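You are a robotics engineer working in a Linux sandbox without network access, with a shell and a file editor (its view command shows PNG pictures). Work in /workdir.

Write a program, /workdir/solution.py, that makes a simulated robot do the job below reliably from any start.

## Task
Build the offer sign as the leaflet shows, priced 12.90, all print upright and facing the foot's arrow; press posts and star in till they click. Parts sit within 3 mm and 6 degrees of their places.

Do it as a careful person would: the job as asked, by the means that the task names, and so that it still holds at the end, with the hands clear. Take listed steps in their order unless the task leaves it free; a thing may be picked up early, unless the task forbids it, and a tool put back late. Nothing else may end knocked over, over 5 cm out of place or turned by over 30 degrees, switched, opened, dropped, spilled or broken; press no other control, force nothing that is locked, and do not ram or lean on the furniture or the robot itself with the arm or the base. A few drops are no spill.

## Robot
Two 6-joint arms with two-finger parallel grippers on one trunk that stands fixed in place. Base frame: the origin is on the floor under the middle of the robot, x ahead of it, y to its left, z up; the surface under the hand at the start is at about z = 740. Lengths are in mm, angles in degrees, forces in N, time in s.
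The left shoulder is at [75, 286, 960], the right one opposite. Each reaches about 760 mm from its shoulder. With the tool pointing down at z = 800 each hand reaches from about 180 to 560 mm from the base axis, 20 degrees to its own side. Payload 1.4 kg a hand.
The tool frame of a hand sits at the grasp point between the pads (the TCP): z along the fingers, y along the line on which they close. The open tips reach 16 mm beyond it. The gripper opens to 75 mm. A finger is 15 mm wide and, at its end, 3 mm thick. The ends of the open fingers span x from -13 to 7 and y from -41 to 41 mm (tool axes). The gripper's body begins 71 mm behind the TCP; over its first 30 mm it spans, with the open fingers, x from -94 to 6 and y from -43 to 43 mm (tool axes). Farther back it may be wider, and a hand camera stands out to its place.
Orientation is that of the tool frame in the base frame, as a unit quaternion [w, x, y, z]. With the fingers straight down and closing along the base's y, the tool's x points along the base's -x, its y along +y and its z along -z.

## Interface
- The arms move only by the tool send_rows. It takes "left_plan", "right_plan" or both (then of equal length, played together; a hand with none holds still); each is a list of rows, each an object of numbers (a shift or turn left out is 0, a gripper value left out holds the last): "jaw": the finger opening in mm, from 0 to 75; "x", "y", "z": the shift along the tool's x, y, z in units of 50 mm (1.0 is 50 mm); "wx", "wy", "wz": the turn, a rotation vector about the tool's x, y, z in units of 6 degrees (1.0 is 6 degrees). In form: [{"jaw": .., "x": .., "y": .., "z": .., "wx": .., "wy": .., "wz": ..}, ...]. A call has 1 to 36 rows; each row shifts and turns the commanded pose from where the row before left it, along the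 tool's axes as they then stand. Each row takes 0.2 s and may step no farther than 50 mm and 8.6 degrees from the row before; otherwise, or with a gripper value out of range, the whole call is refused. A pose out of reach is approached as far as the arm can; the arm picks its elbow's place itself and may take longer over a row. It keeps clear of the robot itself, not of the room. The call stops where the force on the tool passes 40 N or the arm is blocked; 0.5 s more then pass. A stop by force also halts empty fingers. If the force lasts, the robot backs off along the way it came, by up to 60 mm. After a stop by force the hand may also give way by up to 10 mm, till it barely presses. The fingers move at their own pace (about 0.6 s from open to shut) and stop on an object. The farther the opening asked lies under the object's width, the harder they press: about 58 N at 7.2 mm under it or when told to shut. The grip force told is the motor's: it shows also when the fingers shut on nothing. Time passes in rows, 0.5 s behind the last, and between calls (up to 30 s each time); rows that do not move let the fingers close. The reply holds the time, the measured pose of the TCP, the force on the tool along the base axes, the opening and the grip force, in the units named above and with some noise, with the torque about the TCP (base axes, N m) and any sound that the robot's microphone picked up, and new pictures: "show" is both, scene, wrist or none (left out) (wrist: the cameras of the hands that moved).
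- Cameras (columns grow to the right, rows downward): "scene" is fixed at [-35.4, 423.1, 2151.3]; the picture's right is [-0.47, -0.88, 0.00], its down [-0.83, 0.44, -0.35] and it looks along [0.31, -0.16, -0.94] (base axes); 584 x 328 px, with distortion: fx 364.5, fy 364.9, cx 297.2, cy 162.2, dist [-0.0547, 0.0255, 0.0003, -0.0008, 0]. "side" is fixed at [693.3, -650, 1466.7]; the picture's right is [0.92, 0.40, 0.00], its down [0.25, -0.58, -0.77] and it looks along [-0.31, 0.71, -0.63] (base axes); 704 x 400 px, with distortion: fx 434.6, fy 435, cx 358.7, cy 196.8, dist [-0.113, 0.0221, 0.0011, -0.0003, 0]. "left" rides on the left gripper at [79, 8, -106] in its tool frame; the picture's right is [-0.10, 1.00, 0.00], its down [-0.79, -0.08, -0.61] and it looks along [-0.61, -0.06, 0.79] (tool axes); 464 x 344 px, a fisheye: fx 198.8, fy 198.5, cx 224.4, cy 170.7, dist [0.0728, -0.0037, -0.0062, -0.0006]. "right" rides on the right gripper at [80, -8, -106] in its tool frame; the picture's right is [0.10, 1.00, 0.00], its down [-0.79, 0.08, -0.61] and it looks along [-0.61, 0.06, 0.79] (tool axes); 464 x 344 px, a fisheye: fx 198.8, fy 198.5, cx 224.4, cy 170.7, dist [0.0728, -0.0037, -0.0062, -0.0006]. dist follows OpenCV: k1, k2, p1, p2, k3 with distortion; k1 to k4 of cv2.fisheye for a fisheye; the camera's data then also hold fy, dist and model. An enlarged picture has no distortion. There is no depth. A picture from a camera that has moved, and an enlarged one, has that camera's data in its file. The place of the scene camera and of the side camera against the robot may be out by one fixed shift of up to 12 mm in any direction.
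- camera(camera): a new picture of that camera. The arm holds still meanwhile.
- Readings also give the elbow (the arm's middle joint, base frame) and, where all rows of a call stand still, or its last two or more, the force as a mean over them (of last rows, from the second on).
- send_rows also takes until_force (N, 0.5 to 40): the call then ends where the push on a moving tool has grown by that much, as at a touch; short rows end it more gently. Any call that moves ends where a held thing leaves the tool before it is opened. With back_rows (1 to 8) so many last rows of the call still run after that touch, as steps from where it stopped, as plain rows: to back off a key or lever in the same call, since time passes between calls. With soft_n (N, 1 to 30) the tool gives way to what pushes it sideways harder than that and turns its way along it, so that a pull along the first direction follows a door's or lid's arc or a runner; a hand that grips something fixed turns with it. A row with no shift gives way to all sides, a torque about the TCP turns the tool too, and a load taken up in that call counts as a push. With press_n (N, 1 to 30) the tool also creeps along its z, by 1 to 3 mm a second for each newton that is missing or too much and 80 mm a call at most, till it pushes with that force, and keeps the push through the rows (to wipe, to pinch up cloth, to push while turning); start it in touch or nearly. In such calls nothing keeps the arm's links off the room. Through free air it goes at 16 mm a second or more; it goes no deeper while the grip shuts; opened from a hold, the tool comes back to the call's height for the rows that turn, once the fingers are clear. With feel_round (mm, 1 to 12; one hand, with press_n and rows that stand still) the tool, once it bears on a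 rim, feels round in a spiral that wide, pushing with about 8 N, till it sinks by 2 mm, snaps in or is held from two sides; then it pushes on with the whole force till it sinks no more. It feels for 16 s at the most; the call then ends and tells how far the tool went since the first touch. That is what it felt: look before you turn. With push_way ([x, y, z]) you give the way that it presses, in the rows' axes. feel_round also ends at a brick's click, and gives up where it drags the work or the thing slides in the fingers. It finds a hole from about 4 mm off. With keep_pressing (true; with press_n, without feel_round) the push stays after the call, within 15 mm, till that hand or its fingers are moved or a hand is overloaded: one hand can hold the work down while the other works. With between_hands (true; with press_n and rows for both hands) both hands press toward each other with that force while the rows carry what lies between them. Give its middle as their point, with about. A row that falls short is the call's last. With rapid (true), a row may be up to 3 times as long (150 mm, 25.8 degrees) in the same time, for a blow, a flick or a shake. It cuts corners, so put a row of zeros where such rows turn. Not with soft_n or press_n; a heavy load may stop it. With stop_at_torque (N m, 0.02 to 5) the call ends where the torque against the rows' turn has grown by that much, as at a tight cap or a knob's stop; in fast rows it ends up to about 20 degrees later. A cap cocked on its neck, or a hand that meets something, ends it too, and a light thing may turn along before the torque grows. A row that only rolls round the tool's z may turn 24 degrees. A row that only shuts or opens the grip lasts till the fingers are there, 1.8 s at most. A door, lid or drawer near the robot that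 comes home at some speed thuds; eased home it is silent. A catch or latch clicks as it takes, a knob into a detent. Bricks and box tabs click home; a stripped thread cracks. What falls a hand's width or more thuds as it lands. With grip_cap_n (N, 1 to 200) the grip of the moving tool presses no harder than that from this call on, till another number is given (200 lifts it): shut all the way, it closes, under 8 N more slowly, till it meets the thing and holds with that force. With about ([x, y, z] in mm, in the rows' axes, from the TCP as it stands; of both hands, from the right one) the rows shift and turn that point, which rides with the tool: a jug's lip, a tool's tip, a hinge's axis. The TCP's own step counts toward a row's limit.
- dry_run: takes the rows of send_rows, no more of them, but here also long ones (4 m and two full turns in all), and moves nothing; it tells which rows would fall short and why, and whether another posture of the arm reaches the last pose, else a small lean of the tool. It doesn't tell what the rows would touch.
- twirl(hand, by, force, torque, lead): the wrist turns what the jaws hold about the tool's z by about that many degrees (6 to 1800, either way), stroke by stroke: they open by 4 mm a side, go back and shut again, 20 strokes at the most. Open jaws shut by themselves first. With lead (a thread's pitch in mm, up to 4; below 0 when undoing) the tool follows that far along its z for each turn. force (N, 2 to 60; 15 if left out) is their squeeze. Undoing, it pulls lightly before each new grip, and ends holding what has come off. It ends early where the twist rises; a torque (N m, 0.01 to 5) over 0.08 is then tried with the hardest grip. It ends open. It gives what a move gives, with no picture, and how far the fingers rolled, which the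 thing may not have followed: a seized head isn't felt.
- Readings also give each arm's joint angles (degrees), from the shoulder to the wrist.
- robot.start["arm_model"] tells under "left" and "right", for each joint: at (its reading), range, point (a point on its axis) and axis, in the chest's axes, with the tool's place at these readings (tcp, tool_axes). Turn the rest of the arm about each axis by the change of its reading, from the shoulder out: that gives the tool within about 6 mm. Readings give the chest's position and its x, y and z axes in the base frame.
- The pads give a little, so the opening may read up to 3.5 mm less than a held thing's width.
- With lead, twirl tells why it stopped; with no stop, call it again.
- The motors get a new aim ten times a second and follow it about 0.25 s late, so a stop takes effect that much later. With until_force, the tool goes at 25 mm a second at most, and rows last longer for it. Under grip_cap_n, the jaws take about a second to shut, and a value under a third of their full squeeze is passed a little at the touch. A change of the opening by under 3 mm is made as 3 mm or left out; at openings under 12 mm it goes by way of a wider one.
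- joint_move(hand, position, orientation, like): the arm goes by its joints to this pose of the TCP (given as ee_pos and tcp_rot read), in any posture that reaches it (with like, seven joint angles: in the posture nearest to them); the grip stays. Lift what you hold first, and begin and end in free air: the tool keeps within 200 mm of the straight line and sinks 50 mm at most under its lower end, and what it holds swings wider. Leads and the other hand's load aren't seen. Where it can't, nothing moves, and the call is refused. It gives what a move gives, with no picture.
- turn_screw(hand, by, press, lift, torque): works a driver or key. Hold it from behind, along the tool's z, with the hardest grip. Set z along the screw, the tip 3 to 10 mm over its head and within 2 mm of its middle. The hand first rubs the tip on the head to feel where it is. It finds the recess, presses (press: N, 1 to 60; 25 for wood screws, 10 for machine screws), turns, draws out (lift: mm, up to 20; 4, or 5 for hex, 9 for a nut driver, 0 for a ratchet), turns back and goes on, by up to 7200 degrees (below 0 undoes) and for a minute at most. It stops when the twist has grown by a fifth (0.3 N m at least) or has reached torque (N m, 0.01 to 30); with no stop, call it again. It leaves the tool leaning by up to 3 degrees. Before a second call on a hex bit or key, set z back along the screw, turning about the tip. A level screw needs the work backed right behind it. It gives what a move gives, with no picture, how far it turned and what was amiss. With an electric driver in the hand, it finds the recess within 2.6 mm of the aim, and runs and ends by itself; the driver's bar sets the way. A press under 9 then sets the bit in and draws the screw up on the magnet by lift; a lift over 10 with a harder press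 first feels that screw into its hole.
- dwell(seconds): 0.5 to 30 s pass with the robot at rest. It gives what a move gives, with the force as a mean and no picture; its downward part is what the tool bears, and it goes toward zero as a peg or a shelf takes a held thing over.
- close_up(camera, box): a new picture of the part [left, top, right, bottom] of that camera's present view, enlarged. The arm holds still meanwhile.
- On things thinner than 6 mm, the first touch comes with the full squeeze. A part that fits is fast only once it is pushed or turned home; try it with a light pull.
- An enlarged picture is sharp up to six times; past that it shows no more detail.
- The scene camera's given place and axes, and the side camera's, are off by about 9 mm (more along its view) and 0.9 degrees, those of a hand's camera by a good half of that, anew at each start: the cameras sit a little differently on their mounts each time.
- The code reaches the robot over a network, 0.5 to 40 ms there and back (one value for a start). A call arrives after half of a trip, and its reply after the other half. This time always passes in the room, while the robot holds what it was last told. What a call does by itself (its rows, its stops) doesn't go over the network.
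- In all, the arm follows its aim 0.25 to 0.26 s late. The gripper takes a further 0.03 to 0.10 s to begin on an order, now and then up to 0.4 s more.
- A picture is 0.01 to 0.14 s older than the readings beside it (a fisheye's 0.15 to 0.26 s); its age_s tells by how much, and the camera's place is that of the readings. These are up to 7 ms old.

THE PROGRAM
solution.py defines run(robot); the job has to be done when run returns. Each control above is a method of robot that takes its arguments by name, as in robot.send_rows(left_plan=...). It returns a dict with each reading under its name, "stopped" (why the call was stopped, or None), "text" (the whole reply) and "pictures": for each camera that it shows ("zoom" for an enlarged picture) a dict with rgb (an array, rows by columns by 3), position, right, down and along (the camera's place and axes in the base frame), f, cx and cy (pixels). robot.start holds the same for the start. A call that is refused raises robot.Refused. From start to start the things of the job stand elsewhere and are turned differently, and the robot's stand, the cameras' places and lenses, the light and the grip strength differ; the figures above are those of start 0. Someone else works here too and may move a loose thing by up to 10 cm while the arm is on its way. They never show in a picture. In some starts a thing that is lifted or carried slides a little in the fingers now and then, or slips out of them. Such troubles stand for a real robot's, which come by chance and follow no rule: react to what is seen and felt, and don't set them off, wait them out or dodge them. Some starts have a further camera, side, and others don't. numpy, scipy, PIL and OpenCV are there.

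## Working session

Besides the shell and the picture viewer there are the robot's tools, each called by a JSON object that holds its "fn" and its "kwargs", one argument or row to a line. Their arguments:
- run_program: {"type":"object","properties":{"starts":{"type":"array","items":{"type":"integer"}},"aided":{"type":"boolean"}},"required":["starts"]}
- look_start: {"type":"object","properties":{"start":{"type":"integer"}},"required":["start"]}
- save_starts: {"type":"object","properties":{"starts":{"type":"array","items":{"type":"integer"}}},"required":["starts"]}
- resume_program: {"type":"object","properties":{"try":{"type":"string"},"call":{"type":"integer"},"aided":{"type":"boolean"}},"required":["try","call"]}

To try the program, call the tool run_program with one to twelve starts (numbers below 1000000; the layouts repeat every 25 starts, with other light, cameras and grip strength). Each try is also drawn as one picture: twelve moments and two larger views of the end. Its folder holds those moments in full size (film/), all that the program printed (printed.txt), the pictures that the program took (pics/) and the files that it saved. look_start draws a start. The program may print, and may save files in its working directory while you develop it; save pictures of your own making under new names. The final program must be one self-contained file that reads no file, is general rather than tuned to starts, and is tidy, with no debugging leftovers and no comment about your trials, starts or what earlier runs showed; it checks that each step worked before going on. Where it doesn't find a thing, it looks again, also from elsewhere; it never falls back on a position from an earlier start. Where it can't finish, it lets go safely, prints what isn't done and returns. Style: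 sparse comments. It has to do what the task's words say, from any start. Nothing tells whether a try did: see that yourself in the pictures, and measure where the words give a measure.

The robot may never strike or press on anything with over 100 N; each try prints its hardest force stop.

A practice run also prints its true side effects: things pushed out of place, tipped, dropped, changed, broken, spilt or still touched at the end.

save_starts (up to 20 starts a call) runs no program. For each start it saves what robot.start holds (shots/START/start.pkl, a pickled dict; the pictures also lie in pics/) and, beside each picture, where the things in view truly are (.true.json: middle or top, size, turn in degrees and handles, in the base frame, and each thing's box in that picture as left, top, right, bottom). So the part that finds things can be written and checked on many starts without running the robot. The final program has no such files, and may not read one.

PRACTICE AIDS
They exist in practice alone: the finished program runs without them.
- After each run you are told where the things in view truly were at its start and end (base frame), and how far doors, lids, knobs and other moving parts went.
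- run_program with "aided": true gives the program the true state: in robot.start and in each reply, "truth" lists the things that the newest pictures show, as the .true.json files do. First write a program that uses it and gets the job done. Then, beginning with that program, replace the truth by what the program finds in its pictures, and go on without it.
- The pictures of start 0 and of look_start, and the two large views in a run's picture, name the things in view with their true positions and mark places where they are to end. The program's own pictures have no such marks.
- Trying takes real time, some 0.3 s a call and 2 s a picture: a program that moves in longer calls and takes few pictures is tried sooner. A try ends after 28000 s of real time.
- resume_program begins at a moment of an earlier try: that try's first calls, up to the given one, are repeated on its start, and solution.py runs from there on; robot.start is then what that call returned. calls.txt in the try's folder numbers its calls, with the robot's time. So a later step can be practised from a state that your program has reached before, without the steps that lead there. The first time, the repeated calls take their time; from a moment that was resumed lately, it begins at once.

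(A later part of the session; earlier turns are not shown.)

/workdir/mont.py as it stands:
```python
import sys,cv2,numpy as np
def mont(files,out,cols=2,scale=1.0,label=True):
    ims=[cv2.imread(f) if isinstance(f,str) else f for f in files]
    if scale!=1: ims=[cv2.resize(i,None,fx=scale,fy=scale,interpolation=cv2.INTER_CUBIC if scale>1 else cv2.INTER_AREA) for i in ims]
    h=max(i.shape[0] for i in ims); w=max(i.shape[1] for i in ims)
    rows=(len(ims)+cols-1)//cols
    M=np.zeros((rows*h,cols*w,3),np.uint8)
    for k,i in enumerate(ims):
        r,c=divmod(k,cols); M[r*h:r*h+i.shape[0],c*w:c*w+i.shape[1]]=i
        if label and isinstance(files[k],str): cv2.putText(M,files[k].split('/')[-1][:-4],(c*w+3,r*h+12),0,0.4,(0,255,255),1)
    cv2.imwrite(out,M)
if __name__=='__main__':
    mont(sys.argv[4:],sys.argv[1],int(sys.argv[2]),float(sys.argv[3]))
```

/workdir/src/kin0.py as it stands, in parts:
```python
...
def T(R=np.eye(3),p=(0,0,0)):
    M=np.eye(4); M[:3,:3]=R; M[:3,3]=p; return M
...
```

{"fn": "run_program", "kwargs": {
  "starts": [0],
  "aided": true
}}

```text
start 0: the program ran to its end; ended at 212 s after 191 calls; force stops 0; side effects: none; picture: runs/007_start0/film.png
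truly, at the start (base frame, mm): sign foot middle [600.0, -85.0, 757.0], turned -161.0 degrees; name slat middle [457.0, 279.0, 769.0], turned -62.0 degrees; header slat middle [506.0, 306.0, 769.0], turned -62.0 degrees; price cassette middle [270.0, 434.0, 778.0], turned -92.0 degrees; figure nine tile middle [259.0, -129.0, 780.0], turned -76.0 degrees; figure one tile middle [293.0, -265.0, 780.0], turned -76.0 degrees; figure zero tile middle [321.0, -113.0, 780.0], turned -76.0 degrees; figure two tile middle [338.0, -181.0, 780.0], turned -76.0 degrees; top rail middle [384.0, 67.0, 749.0], turned -12.0 degrees; sign post middle [521.0, -327.0, 846.0], turned -121.0 degrees; sign post middle [563.0, -258.0, 846.0], turned -121.0 degrees; sale star middle [409.0, 253.0, 788.0], turned -62.0 degrees; figure five tile middle [276.0, -197.0, 780.0], turned -76.0 degrees; figure seven tile middle [355.0, -249.0, 780.0], turned -76.0 degrees; tile block middle [307.0, -189.0, 751.0], turned -76.0 degrees; post block middle [542.0, -292.0, 757.0], turned -121.0 degrees
truly, at the end (base frame, mm): sign foot middle [600.0, -85.0, 757.0], turned -161.0 degrees; name slat middle [456.0, 277.0, 769.0], turned -62.0 degrees; header slat middle [503.0, 301.0, 769.0], turned -63.0 degrees; price cassette middle [270.0, 434.0, 778.0], turned -92.0 degrees; figure nine tile middle [259.0, -129.0, 780.0], turned -76.0 degrees; figure one tile middle [293.0, -265.0, 780.0], turned -76.0 degrees; figure zero tile middle [321.0, -113.0, 780.0], turned -76.0 degrees; figure two tile middle [338.0, -181.0, 780.0], turned -76.0 degrees; top rail middle [384.0, 67.0, 749.0], turned -12.0 degrees; sign post middle [521.0, -327.0, 846.0], turned -121.0 degrees; sign post middle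 [563.0, -258.0, 846.0], turned -121.0 degrees; sale star middle [404.0, 250.0, 788.0], turned -63.0 degrees; figure seven tile middle [355.0, -249.0, 780.0], turned -76.0 degrees; figure five tile middle [276.0, -197.0, 780.0], turned -76.0 degrees; tile block middle [307.0, -189.0, 751.0], turned -76.0 degrees; slat block middle [456.0, 277.0, 750.0], turned -63.0 degrees
unreachable left [480.   0. 950.] [ 36.22  65.88  10.91  88.    85.99 -23.46] 26.831745255405146
```

```bash
cd /workdir; d=$(ls -d runs/* | tail -1); python3 - $d <<'E'
import pickle,sys,numpy as np,cv2
np.set_printoptions(precision=2,suppress=True,linewidth=170)
o=pickle.load(open(sys.argv[1]+'/out.pkl','rb'))
R=[r for r in o if r[0]=='ramp']
img=np.full((500,1000,3),255,np.uint8); cols=[(255,0,0),(0,160,0),(0,0,255),(200,0,200),(0,160,200),(0,0,0)]
for j in range(6):
    pts=np.array([[10+i*10.5,250-(r[1][j]-r[2][j])*150] for i,r in enumerate(R)]).astype(int); cv2.polylines(img,[pts],False,cols[j],1,cv2.LINE_AA); cv2.putText(img,f'j{j+1}',(950,20+20*j),0,.5,cols[j])
for v in (-1,-.5,0,.5,1): cv2.line(img,(0,int(250-v*150)),(940,int(250-v*150)),(200,200,200))
cv2.imwrite('v/a.png',img)
prev=None
for r in o:
    if r[0].startswith('pulse'): print(r[0],r[2]-prev[2])
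    elif r[0].startswith('dith') or r[0].endswith('r'): print(r[0],r[1]-r[2],np.array(r[4]),np.array(r[5]))
    prev=r
E
```

```text
dither1 [ 0.   -0.07 -0.52  0.01 -0.07  0.17] [-4.   3.3 -2.2] [-0.01 -0.03  0.03]
dither1 [ 0.04 -0.26  0.17 -0.32  0.13  0.09] [ 1.3 -1.1  0.9] [ 0.04  0.02 -0.01]
dither1 [ 0.03 -0.2   0.13  0.16 -0.01  0.03] [ 2.4 -2.6  0.4] [0.   0.01 0.01]
dither1 [ 0.11 -0.35  0.12 -0.03  0.03  0.05] [-0.3  0.  -0.8] [ 0.03 -0.03  0.02]
dither1 [-0.   -0.43  0.44 -0.24  0.21  0.14] [ 1.3 -2.6  1. ] [0.03 0.   0.01]
dither2 [ 0.23 -0.26  0.25 -0.09  0.27  0.2 ] [-0.3  1.9 -1.4] [ 0.01 -0.01  0.01]
dither2 [ 0.18 -0.24  0.04 -0.08  0.23  0.24] [-4.9  4.7 -1.7] [-0.03 -0.02  0.04]
dither2 [ 0.09 -0.07  0.    0.14  0.    0.14] [-1.8  1.7 -0.6] [ 0.   -0.05 -0.04]
dither2 [ 0.14  0.08 -0.2   0.12  0.18  0.04] [-4.6  3.3 -1.1] [-0.04 -0.03  0.01]
dither2 [ 0.15 -0.03 -0.14  0.25  0.03  0.17] [1.4 0.5 0.7] [ 0.   -0.03  0.01]
pulse0.6 [ 0.06 -0.14  0.49 -0.12  0.03  0.05]
pulse-0.6 [-0.11 -0.07  0.23 -0.48 -0.15 -0.19]
pulse0.6 [-0.08  0.14  0.17 -0.18 -0.1   0.07]
pulse-0.6 [-0.11  0.04 -0.14 -0.22 -0.15 -0.27]
pulse0.9 [ 0.05  0.03  0.06  0.4  -0.17  0.03]
pulse-0.9 [-0.19 -0.1  -0.08 -0.1  -0.37 -0.35]
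pulse0.9 [ 0.06  0.01  0.27 -0.06  0.02  0.22]
pulse-0.9 [-0.06  0.14 -0.22 -0.01 -0.12 -0.22]
pulse1.2 [ 0.    0.3  -0.08  0.35 -0.04  0.15]
pulse-1.2 [-0.23 -0.13  0.29 -0.7  -0.18 -0.21]
pulse1.2 [0.12 0.29 0.04 0.44 0.21 0.19]
pulse-1.2 [-0.47  0.02 -0.11 -0.4  -0.39 -0.39]
pulse1.5 [0.13 0.32 0.06 0.51 0.23 0.03]
pulse-1.5 [-0.61 -0.29 -0.27 -0.3  -0.21 -0.35]
pulse1.5 [0.22 0.53 0.07 0.27 0.23 0.36]
pulse-1.5 [-0.52  0.05 -0.55 -0.23 -0.32 -0.42]
pulse1.8 [0.46 0.47 0.49 0.15 0.14 0.27]
pulse-1.8 [-0.35  0.05 -1.55  0.17 -0.29 -0.23]
pulse1.8 [0.43 0.77 0.5  0.06 0.29 0.31]
pulse-1.8 [-0.23 -0.25 -0.35 -0.15 -0.33 -0.05]
pulse2.2 [ 0.39  0.95 -0.16  0.66  0.18  0.35]
pulse-2.2 [-0.46 -0.23 -1.26  0.08 -0.4  -0.43]
pulse2.2 [0.12 0.63 0.44 0.41 0.1  0.07]
pulse-2.2 [-0.46 -0.2   0.1  -0.74 -0.33 -0.44]
side1r [ 0.02  0.46  0.44  0.24  0.26 -0.11] [0.  0.4 1.4] [-0.04  0.   -0.04]
side-1r [-0.32 -1.09 -0.11 -0.5  -0.52 -0.46] [ 0.2 -0.1 -0.7] [0.06 0.03 0.07]
side1r [0.22 0.84 0.45 0.56 0.71 0.34] [0.4 0.5 1. ] [-0.03 -0.03 -0.04]
side-1r [-0.26 -1.55  0.56 -0.93 -0.37 -0.4 ] [-1.   0.1 -1.5] [ 0.07 -0.03  0.04]
side1r [0.59 0.23 0.39 0.64 0.84 0.79] [0.4 0.2 0.6] [-0.04 -0.04 -0.07]
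side-1r [-0.23 -0.48 -0.85  0.02 -0.54 -0.45] [-0.7 -1.3 -1.4] [0.03 0.07 0.  ]
side1r [-0.09  0.34  0.41  0.52  0.19  0.09] [-0.2  0.   0.5] [-0.02  0.02 -0.06]
side-1r [-0.03 -0.55 -0.59 -0.31 -0.31 -0.09] [-1.2 -1.3 -1.5] [0.05 0.02 0.02]
side1r [ 0.3  -0.53  1.55 -0.51  0.54  0.52] [-5.2  1.  -0.9] [-0.09 -0.07 -0.03]
side-1r [-0.29 -1.47  1.3  -0.66 -0.7  -0.39] [-2.6 -0.5 -0.7] [ 0.05 -0.09  0.  ]
side1r [0.29 0.69 0.29 0.37 0.72 0.33] [0.9 0.5 1.5] [-0.04 -0.01 -0.06]
side-1r [-0.12 -0.64  0.41 -0.02 -0.36 -0.11] [-3.   0.3 -0.2] [ 0.08 -0.03  0.05]
side1r [ 0.33  4.93 -9.03  5.38  0.27  0.11] [ 1.  -0.4  1.2] [-0.02  0.02 -0.06]
side-1r [-0.2   0.09 -2.73  1.1  -0.48 -0.35] [ 0.5 -1.4 -1.5] [0.04 0.01 0.02]
side1r [  0.35   5.36 -10.18   5.63   0.47   0.32] [ 0.9 -0.6  0.3] [-0.02  0.03 -0.04]
side-1r [-0.05  3.19 -8.07  4.02 -0.29 -0.19] [ 2.7 -1.7  0.1] [0.04 0.01 0.04]
```

View /workdir/v/a.png

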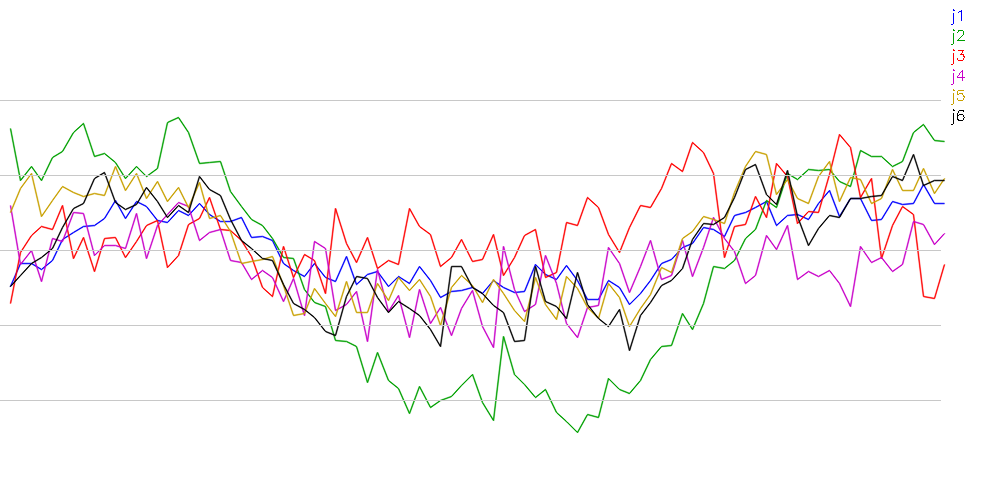

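```bash
cd /workdir; cat > src/a_geom.py <<'E'
"""Builds the offer sign with two soft arms, guided by edge models fitted to the hand cameras' pictures."""
import itertools

import cv2
import numpy as np
from scipy.ndimage import maximum_filter1d
from scipy.spatial import ConvexHull

# ---------------------------------------------------------------- poses (mm, degrees)

DEG = np.pi / 180
EX, EY, EZ = np.eye(3)
TABLE = 740.0


def rot(v):
    return cv2.Rodrigues(np.asarray(v, float) * DEG)[0]


def rotvec(R):
    v = np.array([R[2, 1] - R[1, 2], R[0, 2] - R[2, 0], R[1, 0] - R[0, 1]]) / 2
    s, c = np.linalg.norm(v), (np.trace(R) - 1) / 2
    if s < 1e-6 and c < 0:
        return cv2.Rodrigues(np.ascontiguousarray(R))[0].ravel() / DEG
    return v * np.arctan2(s, c) / max(s, 1e-12) / DEG


def pose(p=(0, 0, 0), R=None):
    M = np.eye(4)
    M[:3, 3] = p
    if R is not None:
        M[:3, :3] = R
    return M


def shift(x=0.0, y=0.0, z=0.0):
    return pose((x, y, z))


def turn(x=0.0, y=0.0, z=0.0, about=(0, 0, 0)):
    R = rot((x, y, z))
    return pose(about - R @ np.asarray(about, float), R)


def inv(M):
    return pose(-M[:3, :3].T @ M[:3, 3], M[:3, :3].T)


def apply(M, P):
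    return np.asarray(P, float) @ M[:3, :3].T + M[:3, 3]


def step(d):
    return pose(d[:3], rot(d[3:]))


def delta(A, B):
    """B as seen from A: shift and rotation vector."""
    D = inv(A) @ B
    return np.r_[D[:3, 3], rotvec(D[:3, :3])]


def blend(A, B, t):
    return A @ step(delta(A, B) * t)


def flat(x, y, yaw, z=TABLE):
    return pose((x, y, z), rot((0, 0, yaw)))


def yaw_of(M):
    return np.arctan2(M[1, 0], M[0, 0]) / DEG


def tilt_of(M):
    return np.arccos(np.clip(M[2, 2], -1, 1)) / DEG


def wrap(a):
    return (a + 180) % 360 - 180


def norm(v):
    return float(np.linalg.norm(v))


def cross(a, b):
    return a[..., [1, 2, 0]] * b[..., [2, 0, 1]] - a[..., [2, 0, 1]] * b[..., [1, 2, 0]]


def spread(*sigmas):
    return np.diag(np.square(np.array(sigmas, float)))


def tool(p, yaw=0.0, pitch=0.0, roll=0.0):
    """Fingers down, the camera toward -x turned by yaw; pitch leans them away from the camera's side."""
    return pose(p, rot((0, 0, yaw)) @ rot((0, -pitch, 0)) @ rot((roll, 0, 0)) @ np.diag([-1.0, 1, -1]))


E
cat > src/b_shapes.py <<'E'
# ---------------------------------------------------------------- shapes: origin under the middle, print toward -y

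class Shape:
    """Convex solids, each with a colour, and the edges that show in a picture."""

    def __init__(self):
        self.planes, self.corners, self.colours, self.edges = [], [], [], []

    def solid(self, points, colour=None):
        points = np.array(points, float)
        planes = np.unique(ConvexHull(points).equations.round(5), axis=0)
        self.planes.append(planes)
        self.corners.append(points)
        self.colours.append(colour)
        return self

    def line(self, *points, closed=False):
        points = list(points) + list(points[:1]) * closed
        self.edges += [np.array(pair, float) for pair in zip(points, points[1:])]
        return self

    def rect(self, x0, x1, y0, y1, z):
        return self.line((x0, y0, z), (x1, y0, z), (x1, y1, z), (x0, y1, z), closed=True)

    def ring(self, x, y, z, r):
        return self.line(*[(x + r * np.cos(a), y + r * np.sin(a), z) for a in np.arange(16) * np.pi / 8], closed=True)

    def block(self, x0, x1, y0, y1, z0, z1, colour=None):
        return self.solid(list(itertools.product((x0, x1), (y0, y1), (z0, z1))), colour)

    def box(self, x0, x1, y0, y1, z0, z1, colour=None, bottom=True):
        self.block(x0, x1, y0, y1, z0, z1, colour).rect(x0, x1, y0, y1, z1)
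        if bottom:
            self.rect(x0, x1, y0, y1, z0)
        for x, y in itertools.product((x0, x1), (y0, y1)):
            self.line((x, y, z0), (x, y, z1))
        return self


class Frame:
    """A pose relative to a parent, with its uncertainty in its own axes."""

    def __init__(self, name, local, shape=None, parent=None, cov=None):
        self.name, self.local, self.shape, self.parent, self.cov = name, local, shape, parent, cov

    @property
    def pose(self):
        return self.local if self.parent is None else self.parent.pose @ self.local

    def chain(self):
        return [self] + (self.parent.chain() if self.parent else [])

    def attach(self, parent):
        self.local = self.pose if parent is None else inv(parent.pose) @ self.pose
        self.parent = parent


E
cat > src/c_fit.py <<'E'
# ---------------------------------------------------------------- fitting shapes to pictures

def ramp(v, lo, hi):
    return np.clip((v - lo) / (hi - lo), 0, 1)


class View:
    """An enlarged (pinhole) picture and the frame of the camera that took it."""

    def __init__(self, picture, camera):
        self.rgb, self.camera = np.ascontiguousarray(picture['rgb']), camera
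        self.f, self.centre = picture['f'], np.array([picture['cx'], picture['cy']]) - 0.5
        self.size = np.array(self.rgb.shape[1::-1])
        smooth = cv2.GaussianBlur(self.rgb.astype(np.float32), (0, 0), 0.8)
        self.tone = 60 * np.log(smooth + 25)
        self.masks = {}

    def project(self, P):
        d = apply(inv(self.camera.pose), P)
        return d[..., :2] / np.maximum(d[..., 2:], 1e-3) * self.f + self.centre, d[..., 2]

    def rays(self, uv):
        d = np.c_[(uv - self.centre) / self.f, np.ones(len(uv))] @ self.camera.pose[:3, :3].T
        return d / np.linalg.norm(d, axis=1)[:, None]

    def inside(self, uv, margin=2):
        return np.all((uv > margin) & (uv < self.size - 1 - margin), axis=-1)

    def mask(self, colour):
        if not self.masks:
            self.masks = colour_masks(self.rgb)
        return self.masks[colour]


def sample(image, uv):
    uv = uv.astype(np.float32)
    return cv2.remap(image, uv[..., 0], uv[..., 1], cv2.INTER_LINEAR, borderMode=cv2.BORDER_REPLICATE)


def cast(origin, rays, frames):
    """For each ray: how far it goes, and the frame's number and the colour of the solid that it meets."""
    depth, owner, colour = np.full(len(rays), np.inf), np.full(len(rays), -1), np.zeros(len(rays), int)
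    for i, frame in enumerate(frames):
        M = inv(frame.pose)
        o, d = apply(M, origin), rays @ M[:3, :3].T
        for planes, corners, name in zip(frame.shape.planes, frame.shape.corners, frame.shape.colours):
            middle = corners.mean(0)
            off = middle - o
            radius2 = ((corners - middle) ** 2).sum(1).max()
            near = np.flatnonzero(off @ off - np.maximum(d @ off, 0) ** 2 < radius2)
            if not len(near):
                continue
            slope = planes[:, :3] @ d[near].T
            t = -(planes[:, :3] @ o + planes[:, 3])[:, None] / np.where(np.abs(slope) < 1e-9, 1e-9, slope)
            enter, leave = np.where(slope < 0, t, -np.inf).max(0), np.where(slope >= 0, t, np.inf).min(0)
            hit = (enter < leave - 0.05) & (enter > 0) & (enter < depth[near])
            depth[near[hit]], owner[near[hit]], colour[near[hit]] = enter[hit], i, COLOURS.index(name)
    return depth, owner, colour


class Edges:
    """Points on the visible edges of some frames in one view, with the picture's profile across each."""

    def __init__(self, view, targets, scene, free, gap):
        self.view = view
        eye = view.camera.pose[:3, 3]
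        P, D, who = [], [], []
        for i, frame in enumerate(targets):
            ends = apply(frame.pose, frame.shape.edges)
            uv, z = view.project(ends)
            length = np.linalg.norm(ends[:, 1] - ends[:, 0], axis=1)
            pixels = np.where(z.min(1) > 20, np.linalg.norm(uv[:, 1] - uv[:, 0], axis=1), length * view.f / 80)
            count = np.where(pixels > 4, np.clip(np.maximum(pixels / gap, np.minimum(pixels / 5, 4)), 1, 300), 0).astype(int)
            k = np.repeat(np.arange(len(ends)), count)
            t = (np.arange(len(k)) - np.repeat(np.cumsum(count) - count, count) + 0.5) / count[k]
            margin = np.minimum(0.3, 2.5 / np.maximum(pixels[k], 1))
            along = ends[k, 1] - ends[k, 0]
            P.append(ends[k, 0] + (margin + t * (1 - 2 * margin))[:, None] * along)
            D.append(along / length[k, None])
            who.append(np.full(len(k), i))
        P, D, who = np.concatenate(P), np.concatenate(D), np.concatenate(who)
        uv, z = view.project(P)
        keep = (z > 20) & view.inside(uv, 4)
        P, D, who, uv = P[keep], D[keep], who[keep], uv[keep]
        tangent = view.project(P + 0.1 * D)[0] - uv
        tangent /= np.linalg.norm(tangent, axis=1)[:, None] + 1e-12
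        normal = tangent[:, ::-1] * [1, -1]
        rays = view.rays(np.r_[uv, uv - 2 * normal, uv + 2 * normal])
        depth, owner, colour = [a.reshape(3, -1) for a in cast(eye, rays, scene)]
        distance = np.linalg.norm(P - eye, axis=1)
        own = owner == np.array([scene.index(f) for f in targets])[who]
        keep = (depth[0] > distance - 0.7) & np.all(own[1:] | (depth[1:] > distance - 6), axis=0)
        self.P, self.who, self.uv, self.normal, self.tangent = P[keep], who[keep], uv[keep], normal[keep], tangent[keep]
        self.sides = np.where(own[1:], colour[1:], 0)[:, keep]
        self.outside = ~own[1:, keep]
        self.J = self.jacobian(targets, free)

    def jacobian(self, targets, free):
        C = self.view.camera.pose
        d = apply(inv(C), self.P)
        g = np.c_[self.normal, -(self.normal * d[:, :2]).sum(1) / d[:, 2]] * self.view.f / d[:, 2:] @ C[:3, :3].T
        J = np.zeros((len(g), 6 * len(free)))
        for k, frame in enumerate(free):
            sign = np.array([frame in t.chain() for t in targets], float)[self.who] - (frame in self.view.camera.chain())
            M = frame.pose
            J[:, 6 * k:6 * k + 6] = sign[:, None] * np.c_[g @ M[:3, :3], cross(self.P - M[:3, 3], g) @ M[:3, :3] * DEG]
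        return J

    def profile(self, reach):
        """How much each pixel across each point looks like that edge (0 to 1), and the raw contrast there."""
        offsets = np.arange(-reach - 3, reach + 4)
        uv = self.uv[:, None] + offsets[None, :, None] * self.normal[:, None]
        rows = [sample(self.view.tone, uv + t * self.tangent[:, None]) for t in (-2.5, 0, 2.5)]
        mean = sum(rows) / 3
        across = np.linalg.norm(mean[:, 4:-2] - mean[:, 2:-4], axis=2) / 2
        askew = np.linalg.norm(rows[2] - rows[0], axis=2)[:, 3:-3] / 5
        peak = (across >= maximum_filter1d(across, 3, axis=1)) & self.view.inside(uv[:, 3:-3], 1)
        contrast = np.maximum(across - 1.5 * askew, 0)
        score = peak * contrast ** 2 / (contrast ** 2 + EDGE_CONTRAST ** 2)
        for index in np.unique(self.sides[self.sides > 0]):
            match = sample(self.view.mask(COLOURS[index]), uv)
            for side, (here, there) in enumerate([(match[:, 1:-5], match[:, 5:-1]), (match[:, 5:-1], match[:, 1:-5])]):
                rows = self.sides[side] == index
                score[rows] *= 0.25 + 0.75 * here[rows]
                rows &= self.outside[1 - side]
                score[rows] *= 1 - 0.4 * there[rows]
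        return score, across


EDGE_CONTRAST = 1.6


class Fit:
    """Moves the free frames, within their uncertainty, until the targets' edges lie on the pictures' edges."""

    def __init__(self, jobs, scene, free, tries=300):
        self.jobs, self.scene, self.free = jobs, scene, free
        self.means = [f.local.copy() for f in free]
        self.prior = np.zeros((6 * len(free),) * 2)
        for k, frame in enumerate(free):
            self.prior[6 * k:6 * k + 6, 6 * k:6 * k + 6] = np.linalg.inv(frame.cov)
        if tries:
            self.search(tries)
        for width in (2.5, 1.5, 1.0):
            self.refine(width)

    def collect(self, gap):
        self.sets = [e for e in (Edges(view, targets, self.scene, self.free, gap) for view, targets in self.jobs)]
        self.targets = [targets[i] for e, (_, targets) in zip(self.sets, self.jobs) for i in e.who]
        return np.concatenate([e.J for e in self.sets])

    def profiles(self, reach):
        return [np.concatenate(a) for a in zip(*[e.profile(reach) for e in self.sets if len(e.P)])]

    def offset(self):
        return np.concatenate([delta(m, f.local) for m, f in zip(self.means, self.free)])

    def move(self, d):
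        for k, frame in enumerate(self.free):
            frame.local = frame.local @ step(d[6 * k:6 * k + 6])

    def undo(self):
        for mean, frame in zip(self.means, self.free):
            frame.local = mean

    def search(self, tries):
        J = self.collect(13)
        if len(J) < 6:
            return
        root = np.linalg.cholesky(np.linalg.inv(self.prior))
        reach = int(np.clip(3 * np.percentile(np.linalg.norm(J @ root, axis=1), 85) + 4, 8, 90))
        score = self.profiles(reach)[0]
        x = np.arange(-reach, reach + 1, dtype=np.float32)
        rng = np.random.default_rng(0)
        H = rng.normal(size=(tries, len(root))) @ root.T * np.linspace(0, 1.3, tries)[:, None] ** 0.5
        base = np.arange(len(J)) * len(x)
        J32 = J.astype(np.float32)
        for width, share in ((reach / 6, 1), (reach / 10, 1), (3, 0.3), (2, 0.3), (1.3, 1)):
            width = max(width, 1.3)
            kernel = np.exp(-0.5 * ((x[:, None] - x) / width) ** 2)
            mass = (score @ kernel).astype(np.float32)
            pull = ((score * x) @ kernel - mass * x) / (mass + 0.3)
            value, pull = np.minimum(mass, 1).ravel(), pull.astype(np.float32).ravel()
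            gain = np.linalg.inv(J.T @ J * (0.5 * WEIGHT / width ** 2) + self.prior)
            for _ in range(5):
                cell = base + np.clip(np.rint(H.astype(np.float32) @ J32.T), -reach, reach).astype(int) + reach
                H = H + (pull[cell] @ J32 * (WEIGHT / width ** 2) - H @ self.prior) @ gain
            cell = base + np.clip(np.rint(H @ J.T), -reach, reach).astype(int) + reach
            merit = value[cell].sum(1) - 0.7 * ((H @ self.prior) * H).sum(1)
            H = H[np.argsort(-merit)[:max(1, int(len(H) * share))]]
        self.move(H[0])

    def refine(self, width):
        J = self.collect(8)
        self.cov, self.weights = np.linalg.inv(self.prior), np.zeros(len(J))
        if not len(J):
            return
        reach = 7
        score, across = self.profiles(reach)
        left, right = np.roll(across, 1, axis=1), np.roll(across, -1, axis=1)
        x = np.arange(-reach, reach + 1) + np.clip((right - left) / (2 * (2 * across - left - right) + 1e-9), -0.5, 0.5)
        rows, d, start = np.arange(len(J)), np.zeros(J.shape[1]), self.offset()
        for _ in range(6):
            miss = x - (J @ d)[:, None]
            likely = score * np.exp(-0.5 * (miss / width) ** 2)
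            best = likely.argmax(1)
            self.weights, self.miss = likely[rows, best], miss[rows, best]
            w = self.weights * WEIGHT * 4
            self.cov = np.linalg.inv((J.T * w) @ J + self.prior)
            d = d + self.cov @ (J.T @ (w * self.miss) - self.prior @ (start + d))
        self.move(d)

    def support(self, frame):
        """How many of a frame's edge points were in view, and the share of them that the pictures bear out."""
        w = self.weights[np.array([t is frame for t in self.targets], bool)]
        return len(w), float(w.mean()) if len(w) else 0.0

    def covariance(self, frame):
        k = 6 * self.free.index(frame)
        return self.cov[k:k + 6, k:k + 6]


WEIGHT = 0.25
COLOURS = [None, 'dark', 'yellow', 'red', 'orange', 'white', 'wood']


E
cat > dev.py <<'E'
import pickle,json,glob,sys,time,os
for f in sorted(glob.glob('/workdir/src/[a-z]_*.py')): exec(compile(open(f).read(),f,'exec'))
from mont import mont
np.set_printoptions(precision=2,suppress=True,linewidth=170)
def campose(p):
    R=np.array([p['right'],p['down'],p['along']],float).T; u,_,v=np.linalg.svd(R); return pose(p['position'],u@v)
def overlay(view,targets,scene,scale=2,gap=5):
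    e=Edges(view,targets,scene,[],gap)
    im=cv2.resize(view.rgb[:,:,::-1],None,fx=scale,fy=scale,interpolation=cv2.INTER_CUBIC)
    for u in e.uv: cv2.circle(im,tuple(np.rint(((u+.5)*scale-.5)*8).astype(int).tolist()),6,(255,0,255),-1,cv2.LINE_AA,3)
    return im
def truth(s):
    th={}
    for f in glob.glob(f'/workdir/shots/{s}/pics/*.true.json'):
        for t in json.load(open(f))['things']: th.setdefault(t['name'],{})[tuple(t['centre'])]=t
    return {k:list(v.values()) for k,v in th.items()}
E
cat > meas.py <<'E'
from dev import *
import dev
dev.colour_masks=lambda rgb:{c:np.full(rgb.shape[:2],1,np.float32) for c in COLOURS}
L5=pickle.load(open('runs/005_start0/log.pkl','rb')); L6=pickle.load(open('runs/006_start0/log.pkl','rb'))
def z3(n):
    p=json.load(open(f'runs/003_start0/pics/{n:03d}_zoom.json')); p['rgb']=cv2.imread(f'runs/003_start0/pics/{n:03d}_zoom.png')[:,:,::-1]; return ('',"side",p)
def measure(build,par,fixed,items,out,rounds=5,cols=3,scale=1.5):
    # items: (log entry, [object poses]); same-station pictures share a camera
    cams={}; jobs=[]
    for ent,Ms in items:
        key=tuple(np.round(ent[2]['position'],0))+tuple(np.round(Ms[0][:3,3]))
        if key not in cams: cams[key]=(Frame('cam',campose(ent[2]),cov=spread(8,8,8,2,2,2) if ent[1]!='side' else spread(8,8,5,.8,.8,.8)),[Frame('o',M,cov=spread(1,1,.3,.5,.5,1)) for M in Ms],[])
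        cams[key][2].append(View(ent[2],cams[key][0]))
    names=[k for k in par if k not in fixed]
    for it in range(rounds):
        S=build(**par); A=np.zeros((len(names),)*2); b=np.zeros(len(names))
        for cam,objs,views in cams.values():
            for o in objs: o.shape=S
            free=[cam]+objs[1:]
            F=Fit([(v,objs) for v in views],objs,free,tries=1500 if it<2 else 0)
            J=F.collect(8); F.refine(2.0 if it<3 else 1.2)
            J=np.concatenate([e.J for e in F.sets]); Jp=[]
            E0=np.array(S.edges); dE=[(np.array(build(**{**par,k:par[k]+.01}).edges)-E0)/.01 for k in names]
            for e in F.sets:
                rows=np.zeros((len(e.P),len(names)))
                for i,(P,w) in enumerate(zip(e.P,e.who)):
                    M=objs[w].pose; p=apply(inv(M),P); a=E0[:,0]; d=E0[:,1]-a; t=np.clip(((p-a)*d).sum(1)/(d*d).sum(1),0,1)
                    k=np.linalg.norm(a+t[:,None]*d-p,axis=1).argmin()
                    mv=np.array([x[k,0]*(1-t[k])+x[k,1]*t[k] for x in dE])@M[:3,:3].T
                    rows[i]=(e.view.project(P+.01*mv)[0]-e.view.project(P)[0])@e.normal[i]/.01
                Jp.append(rows)
            Jp=np.concatenate(Jp); w=F.weights
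            C=np.linalg.inv((J.T*w)@J+F.prior); B=(Jp.T*w)@J
            A+=(Jp.T*w)@Jp-B@C@B.T; b+=Jp.T@(w*F.miss)
            if it==rounds-1: print('  support',F.support(objs[0]),'rms',np.sqrt((w*F.miss**2).sum()/w.sum()).round(2))
        C=np.linalg.inv(A+np.eye(len(names))*1); d=C@b
        for k,v in zip(names,d): par[k]+=v*1.2
    print({k:(round(float(par[k]),2),round(float(np.sqrt(C[i,i])),2)) for i,k in enumerate(names)})
    mont([overlay(v,objs,objs,scale) for cam,objs,views in cams.values() for v in views],out,cols)
def foot(L,W,h,sx,a,b,c,d,top,ax,ay0,ay1):
    s=Shape().box(-L,L,-W,W,0,h)
    for x in(-sx,sx):
        s.box(x-a,x+a,-b,b,h,top).rect(x-c,x+c,-d,d,top)
    return s.line((0,ay0,h),(ax,ay1,h),(-ax,ay1,h),closed=True)
def post(a,b,h,g,fl,w,base):
    s=Shape()
    for y in(-1,1):
        s.block(-a,a,y*g,y*b,0,h).rect(-a,a,y*fl,y*b,h)
        for x in(-a,a): s.line((x,y*b,0),(x,y*b,h)).line((x,y*g,base),(x,y*g,h-10))
    s.block(-w,w,-g,g,0,h).block(-a,a,-b,b,0,base).rect(-w,w,-g,g,h).rect(-a,a,-b,b,0).rect(-a,a,-b,b,base)
    return s.ring(0,0,197,2)
def cas(L,b,h,t0,t1,tb,H,p1,p2,p3,p4,pb):
    s=Shape().box(-L,L,-b,b,0,h)
    for x in(-1,1):
        s.box(x*t0,x*t1,-tb,tb,0,H).rect(x*p1,x*p2,-pb,pb,h).rect(x*p3,x*p4,-pb,pb,h)
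    return s
def rail(L,b,h,x,r,sa,sb):
    return Shape().box(-L,L,-b,b,0,h).rect(-sa,sa,-sb,sb,h).ring(x,0,h,r).ring(-x,0,h,r)
def star(zc,R,r,ta,tz):
    s=Shape(); pts=[((R if k%2==0 else r)*np.sin(k*np.pi/12),zc+(R if k%2==0 else r)*np.cos(k*np.pi/12)) for k in range(-10,11)]
    pts+=[(ta,tz),(ta,0),(-ta,0),(-ta,tz)]
    s.solid([(r*np.sin(k*np.pi/12),y,zc+r*np.cos(k*np.pi/12)) for k in range(1,24,2) for y in(-2.5,2.5)]).block(-ta,ta,-2.5,2.5,0,zc)
    for k in range(0,24,2): s.solid([(q*np.sin((k+j)*np.pi/12),y,zc+q*np.cos((k+j)*np.pi/12)) for j,q in((-1,r),(0,R),(1,r)) for y in(-2.5,2.5)])
    for y in(-2.5,2.5): s.line(*[(x,y,z) for x,z in pts],closed=True)
    return s
if __name__=='__main__':
  w=sys.argv[1:]
  if 'foot' in w:
    M=[flat(600,-85,-161)]
    measure(foot,dict(L=129.6,W=44.6,h=10,sx=105,a=18.3,b=15.3,c=12.6,d=9.6,top=34,ax=24,ay0=-44,ay1=-20),['L','top'],[(z3(7),M),(L5[7],M),(L5[9],M),(L5[23],M),(L5[24],M),(L6[28],M)],'v/a.png')
  if 'rail' in w:
    M=[flat(384,67,-12)]
    measure(rail,dict(L=120,b=11,h=18,x=105,r=4.7,sa=15.7,sb=3.1),['L'],[(z3(11),M),(L5[20],M),(L5[21],M),(L5[22],M)],'v/b.png')
  if 'cas' in w:
    M=[flat(270,434,-92)]
    measure(cas,dict(L=91,b=9,h=24,t0=88,t1=99.5,tb=2.5,H=76,p1=4,p2=43.5,p3=46,p4=85.5,pb=3.2),['t1'],[(L5[k],M) for k in (12,13,14,15,16,17)],'v/c.png')
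E
time python3 meas.py foot rail cas
```

```text
  support (1181, 0.8015951559247578) rms 0.52
  support (708, 0.7293674541168944) rms 0.73
  support (248, 0.7594419181254736) rms 0.66
{'W': (44.8, 0.03), 'h': (11.39, 0.04), 'sx': (105.91, 0.03), 'a': (17.86, 0.01), 'b': (14.94, 0.02), 'c': (12.31, 0.02), 'd': (9.43, 0.02), 'ax': (26.11, 0.3), 'ay0': (-42.72, 0.25), 'ay1': (-19.73, 0.1)}
  support (207, 0.9612869983880364) rms 0.24
  support (515, 0.8629023326378482) rms 0.41
  support (120, 0.4354389057586304) rms 0.69
{'b': (10.93, 0.06), 'h': (17.38, 0.17), 'x': (104.94, 0.99), 'r': (4.69, 0.17), 'sa': (15.51, 0.09), 'sb': (3.12, 0.03)}
  support (663, 0.6800962574978405) rms 0.77
  support (820, 0.6823107683580253) rms 0.47
{'L': (91.94, 0.13), 'b': (8.95, 0.01), 'h': (23.48, 0.3), 't0': (87.38, 0.11), 'tb': (2.43, 0.02), 'H': (76.76, 0.61), 'p1': (4.42, 0.04), 'p2': (43.74, 0.1), 'p3': (46.74, 0.09), 'p4': (86.0, 0.13), 'pb': (2.97, 0.01)}
real	0m6.603s
user	0m7.708s
sys	0m0.354s
```

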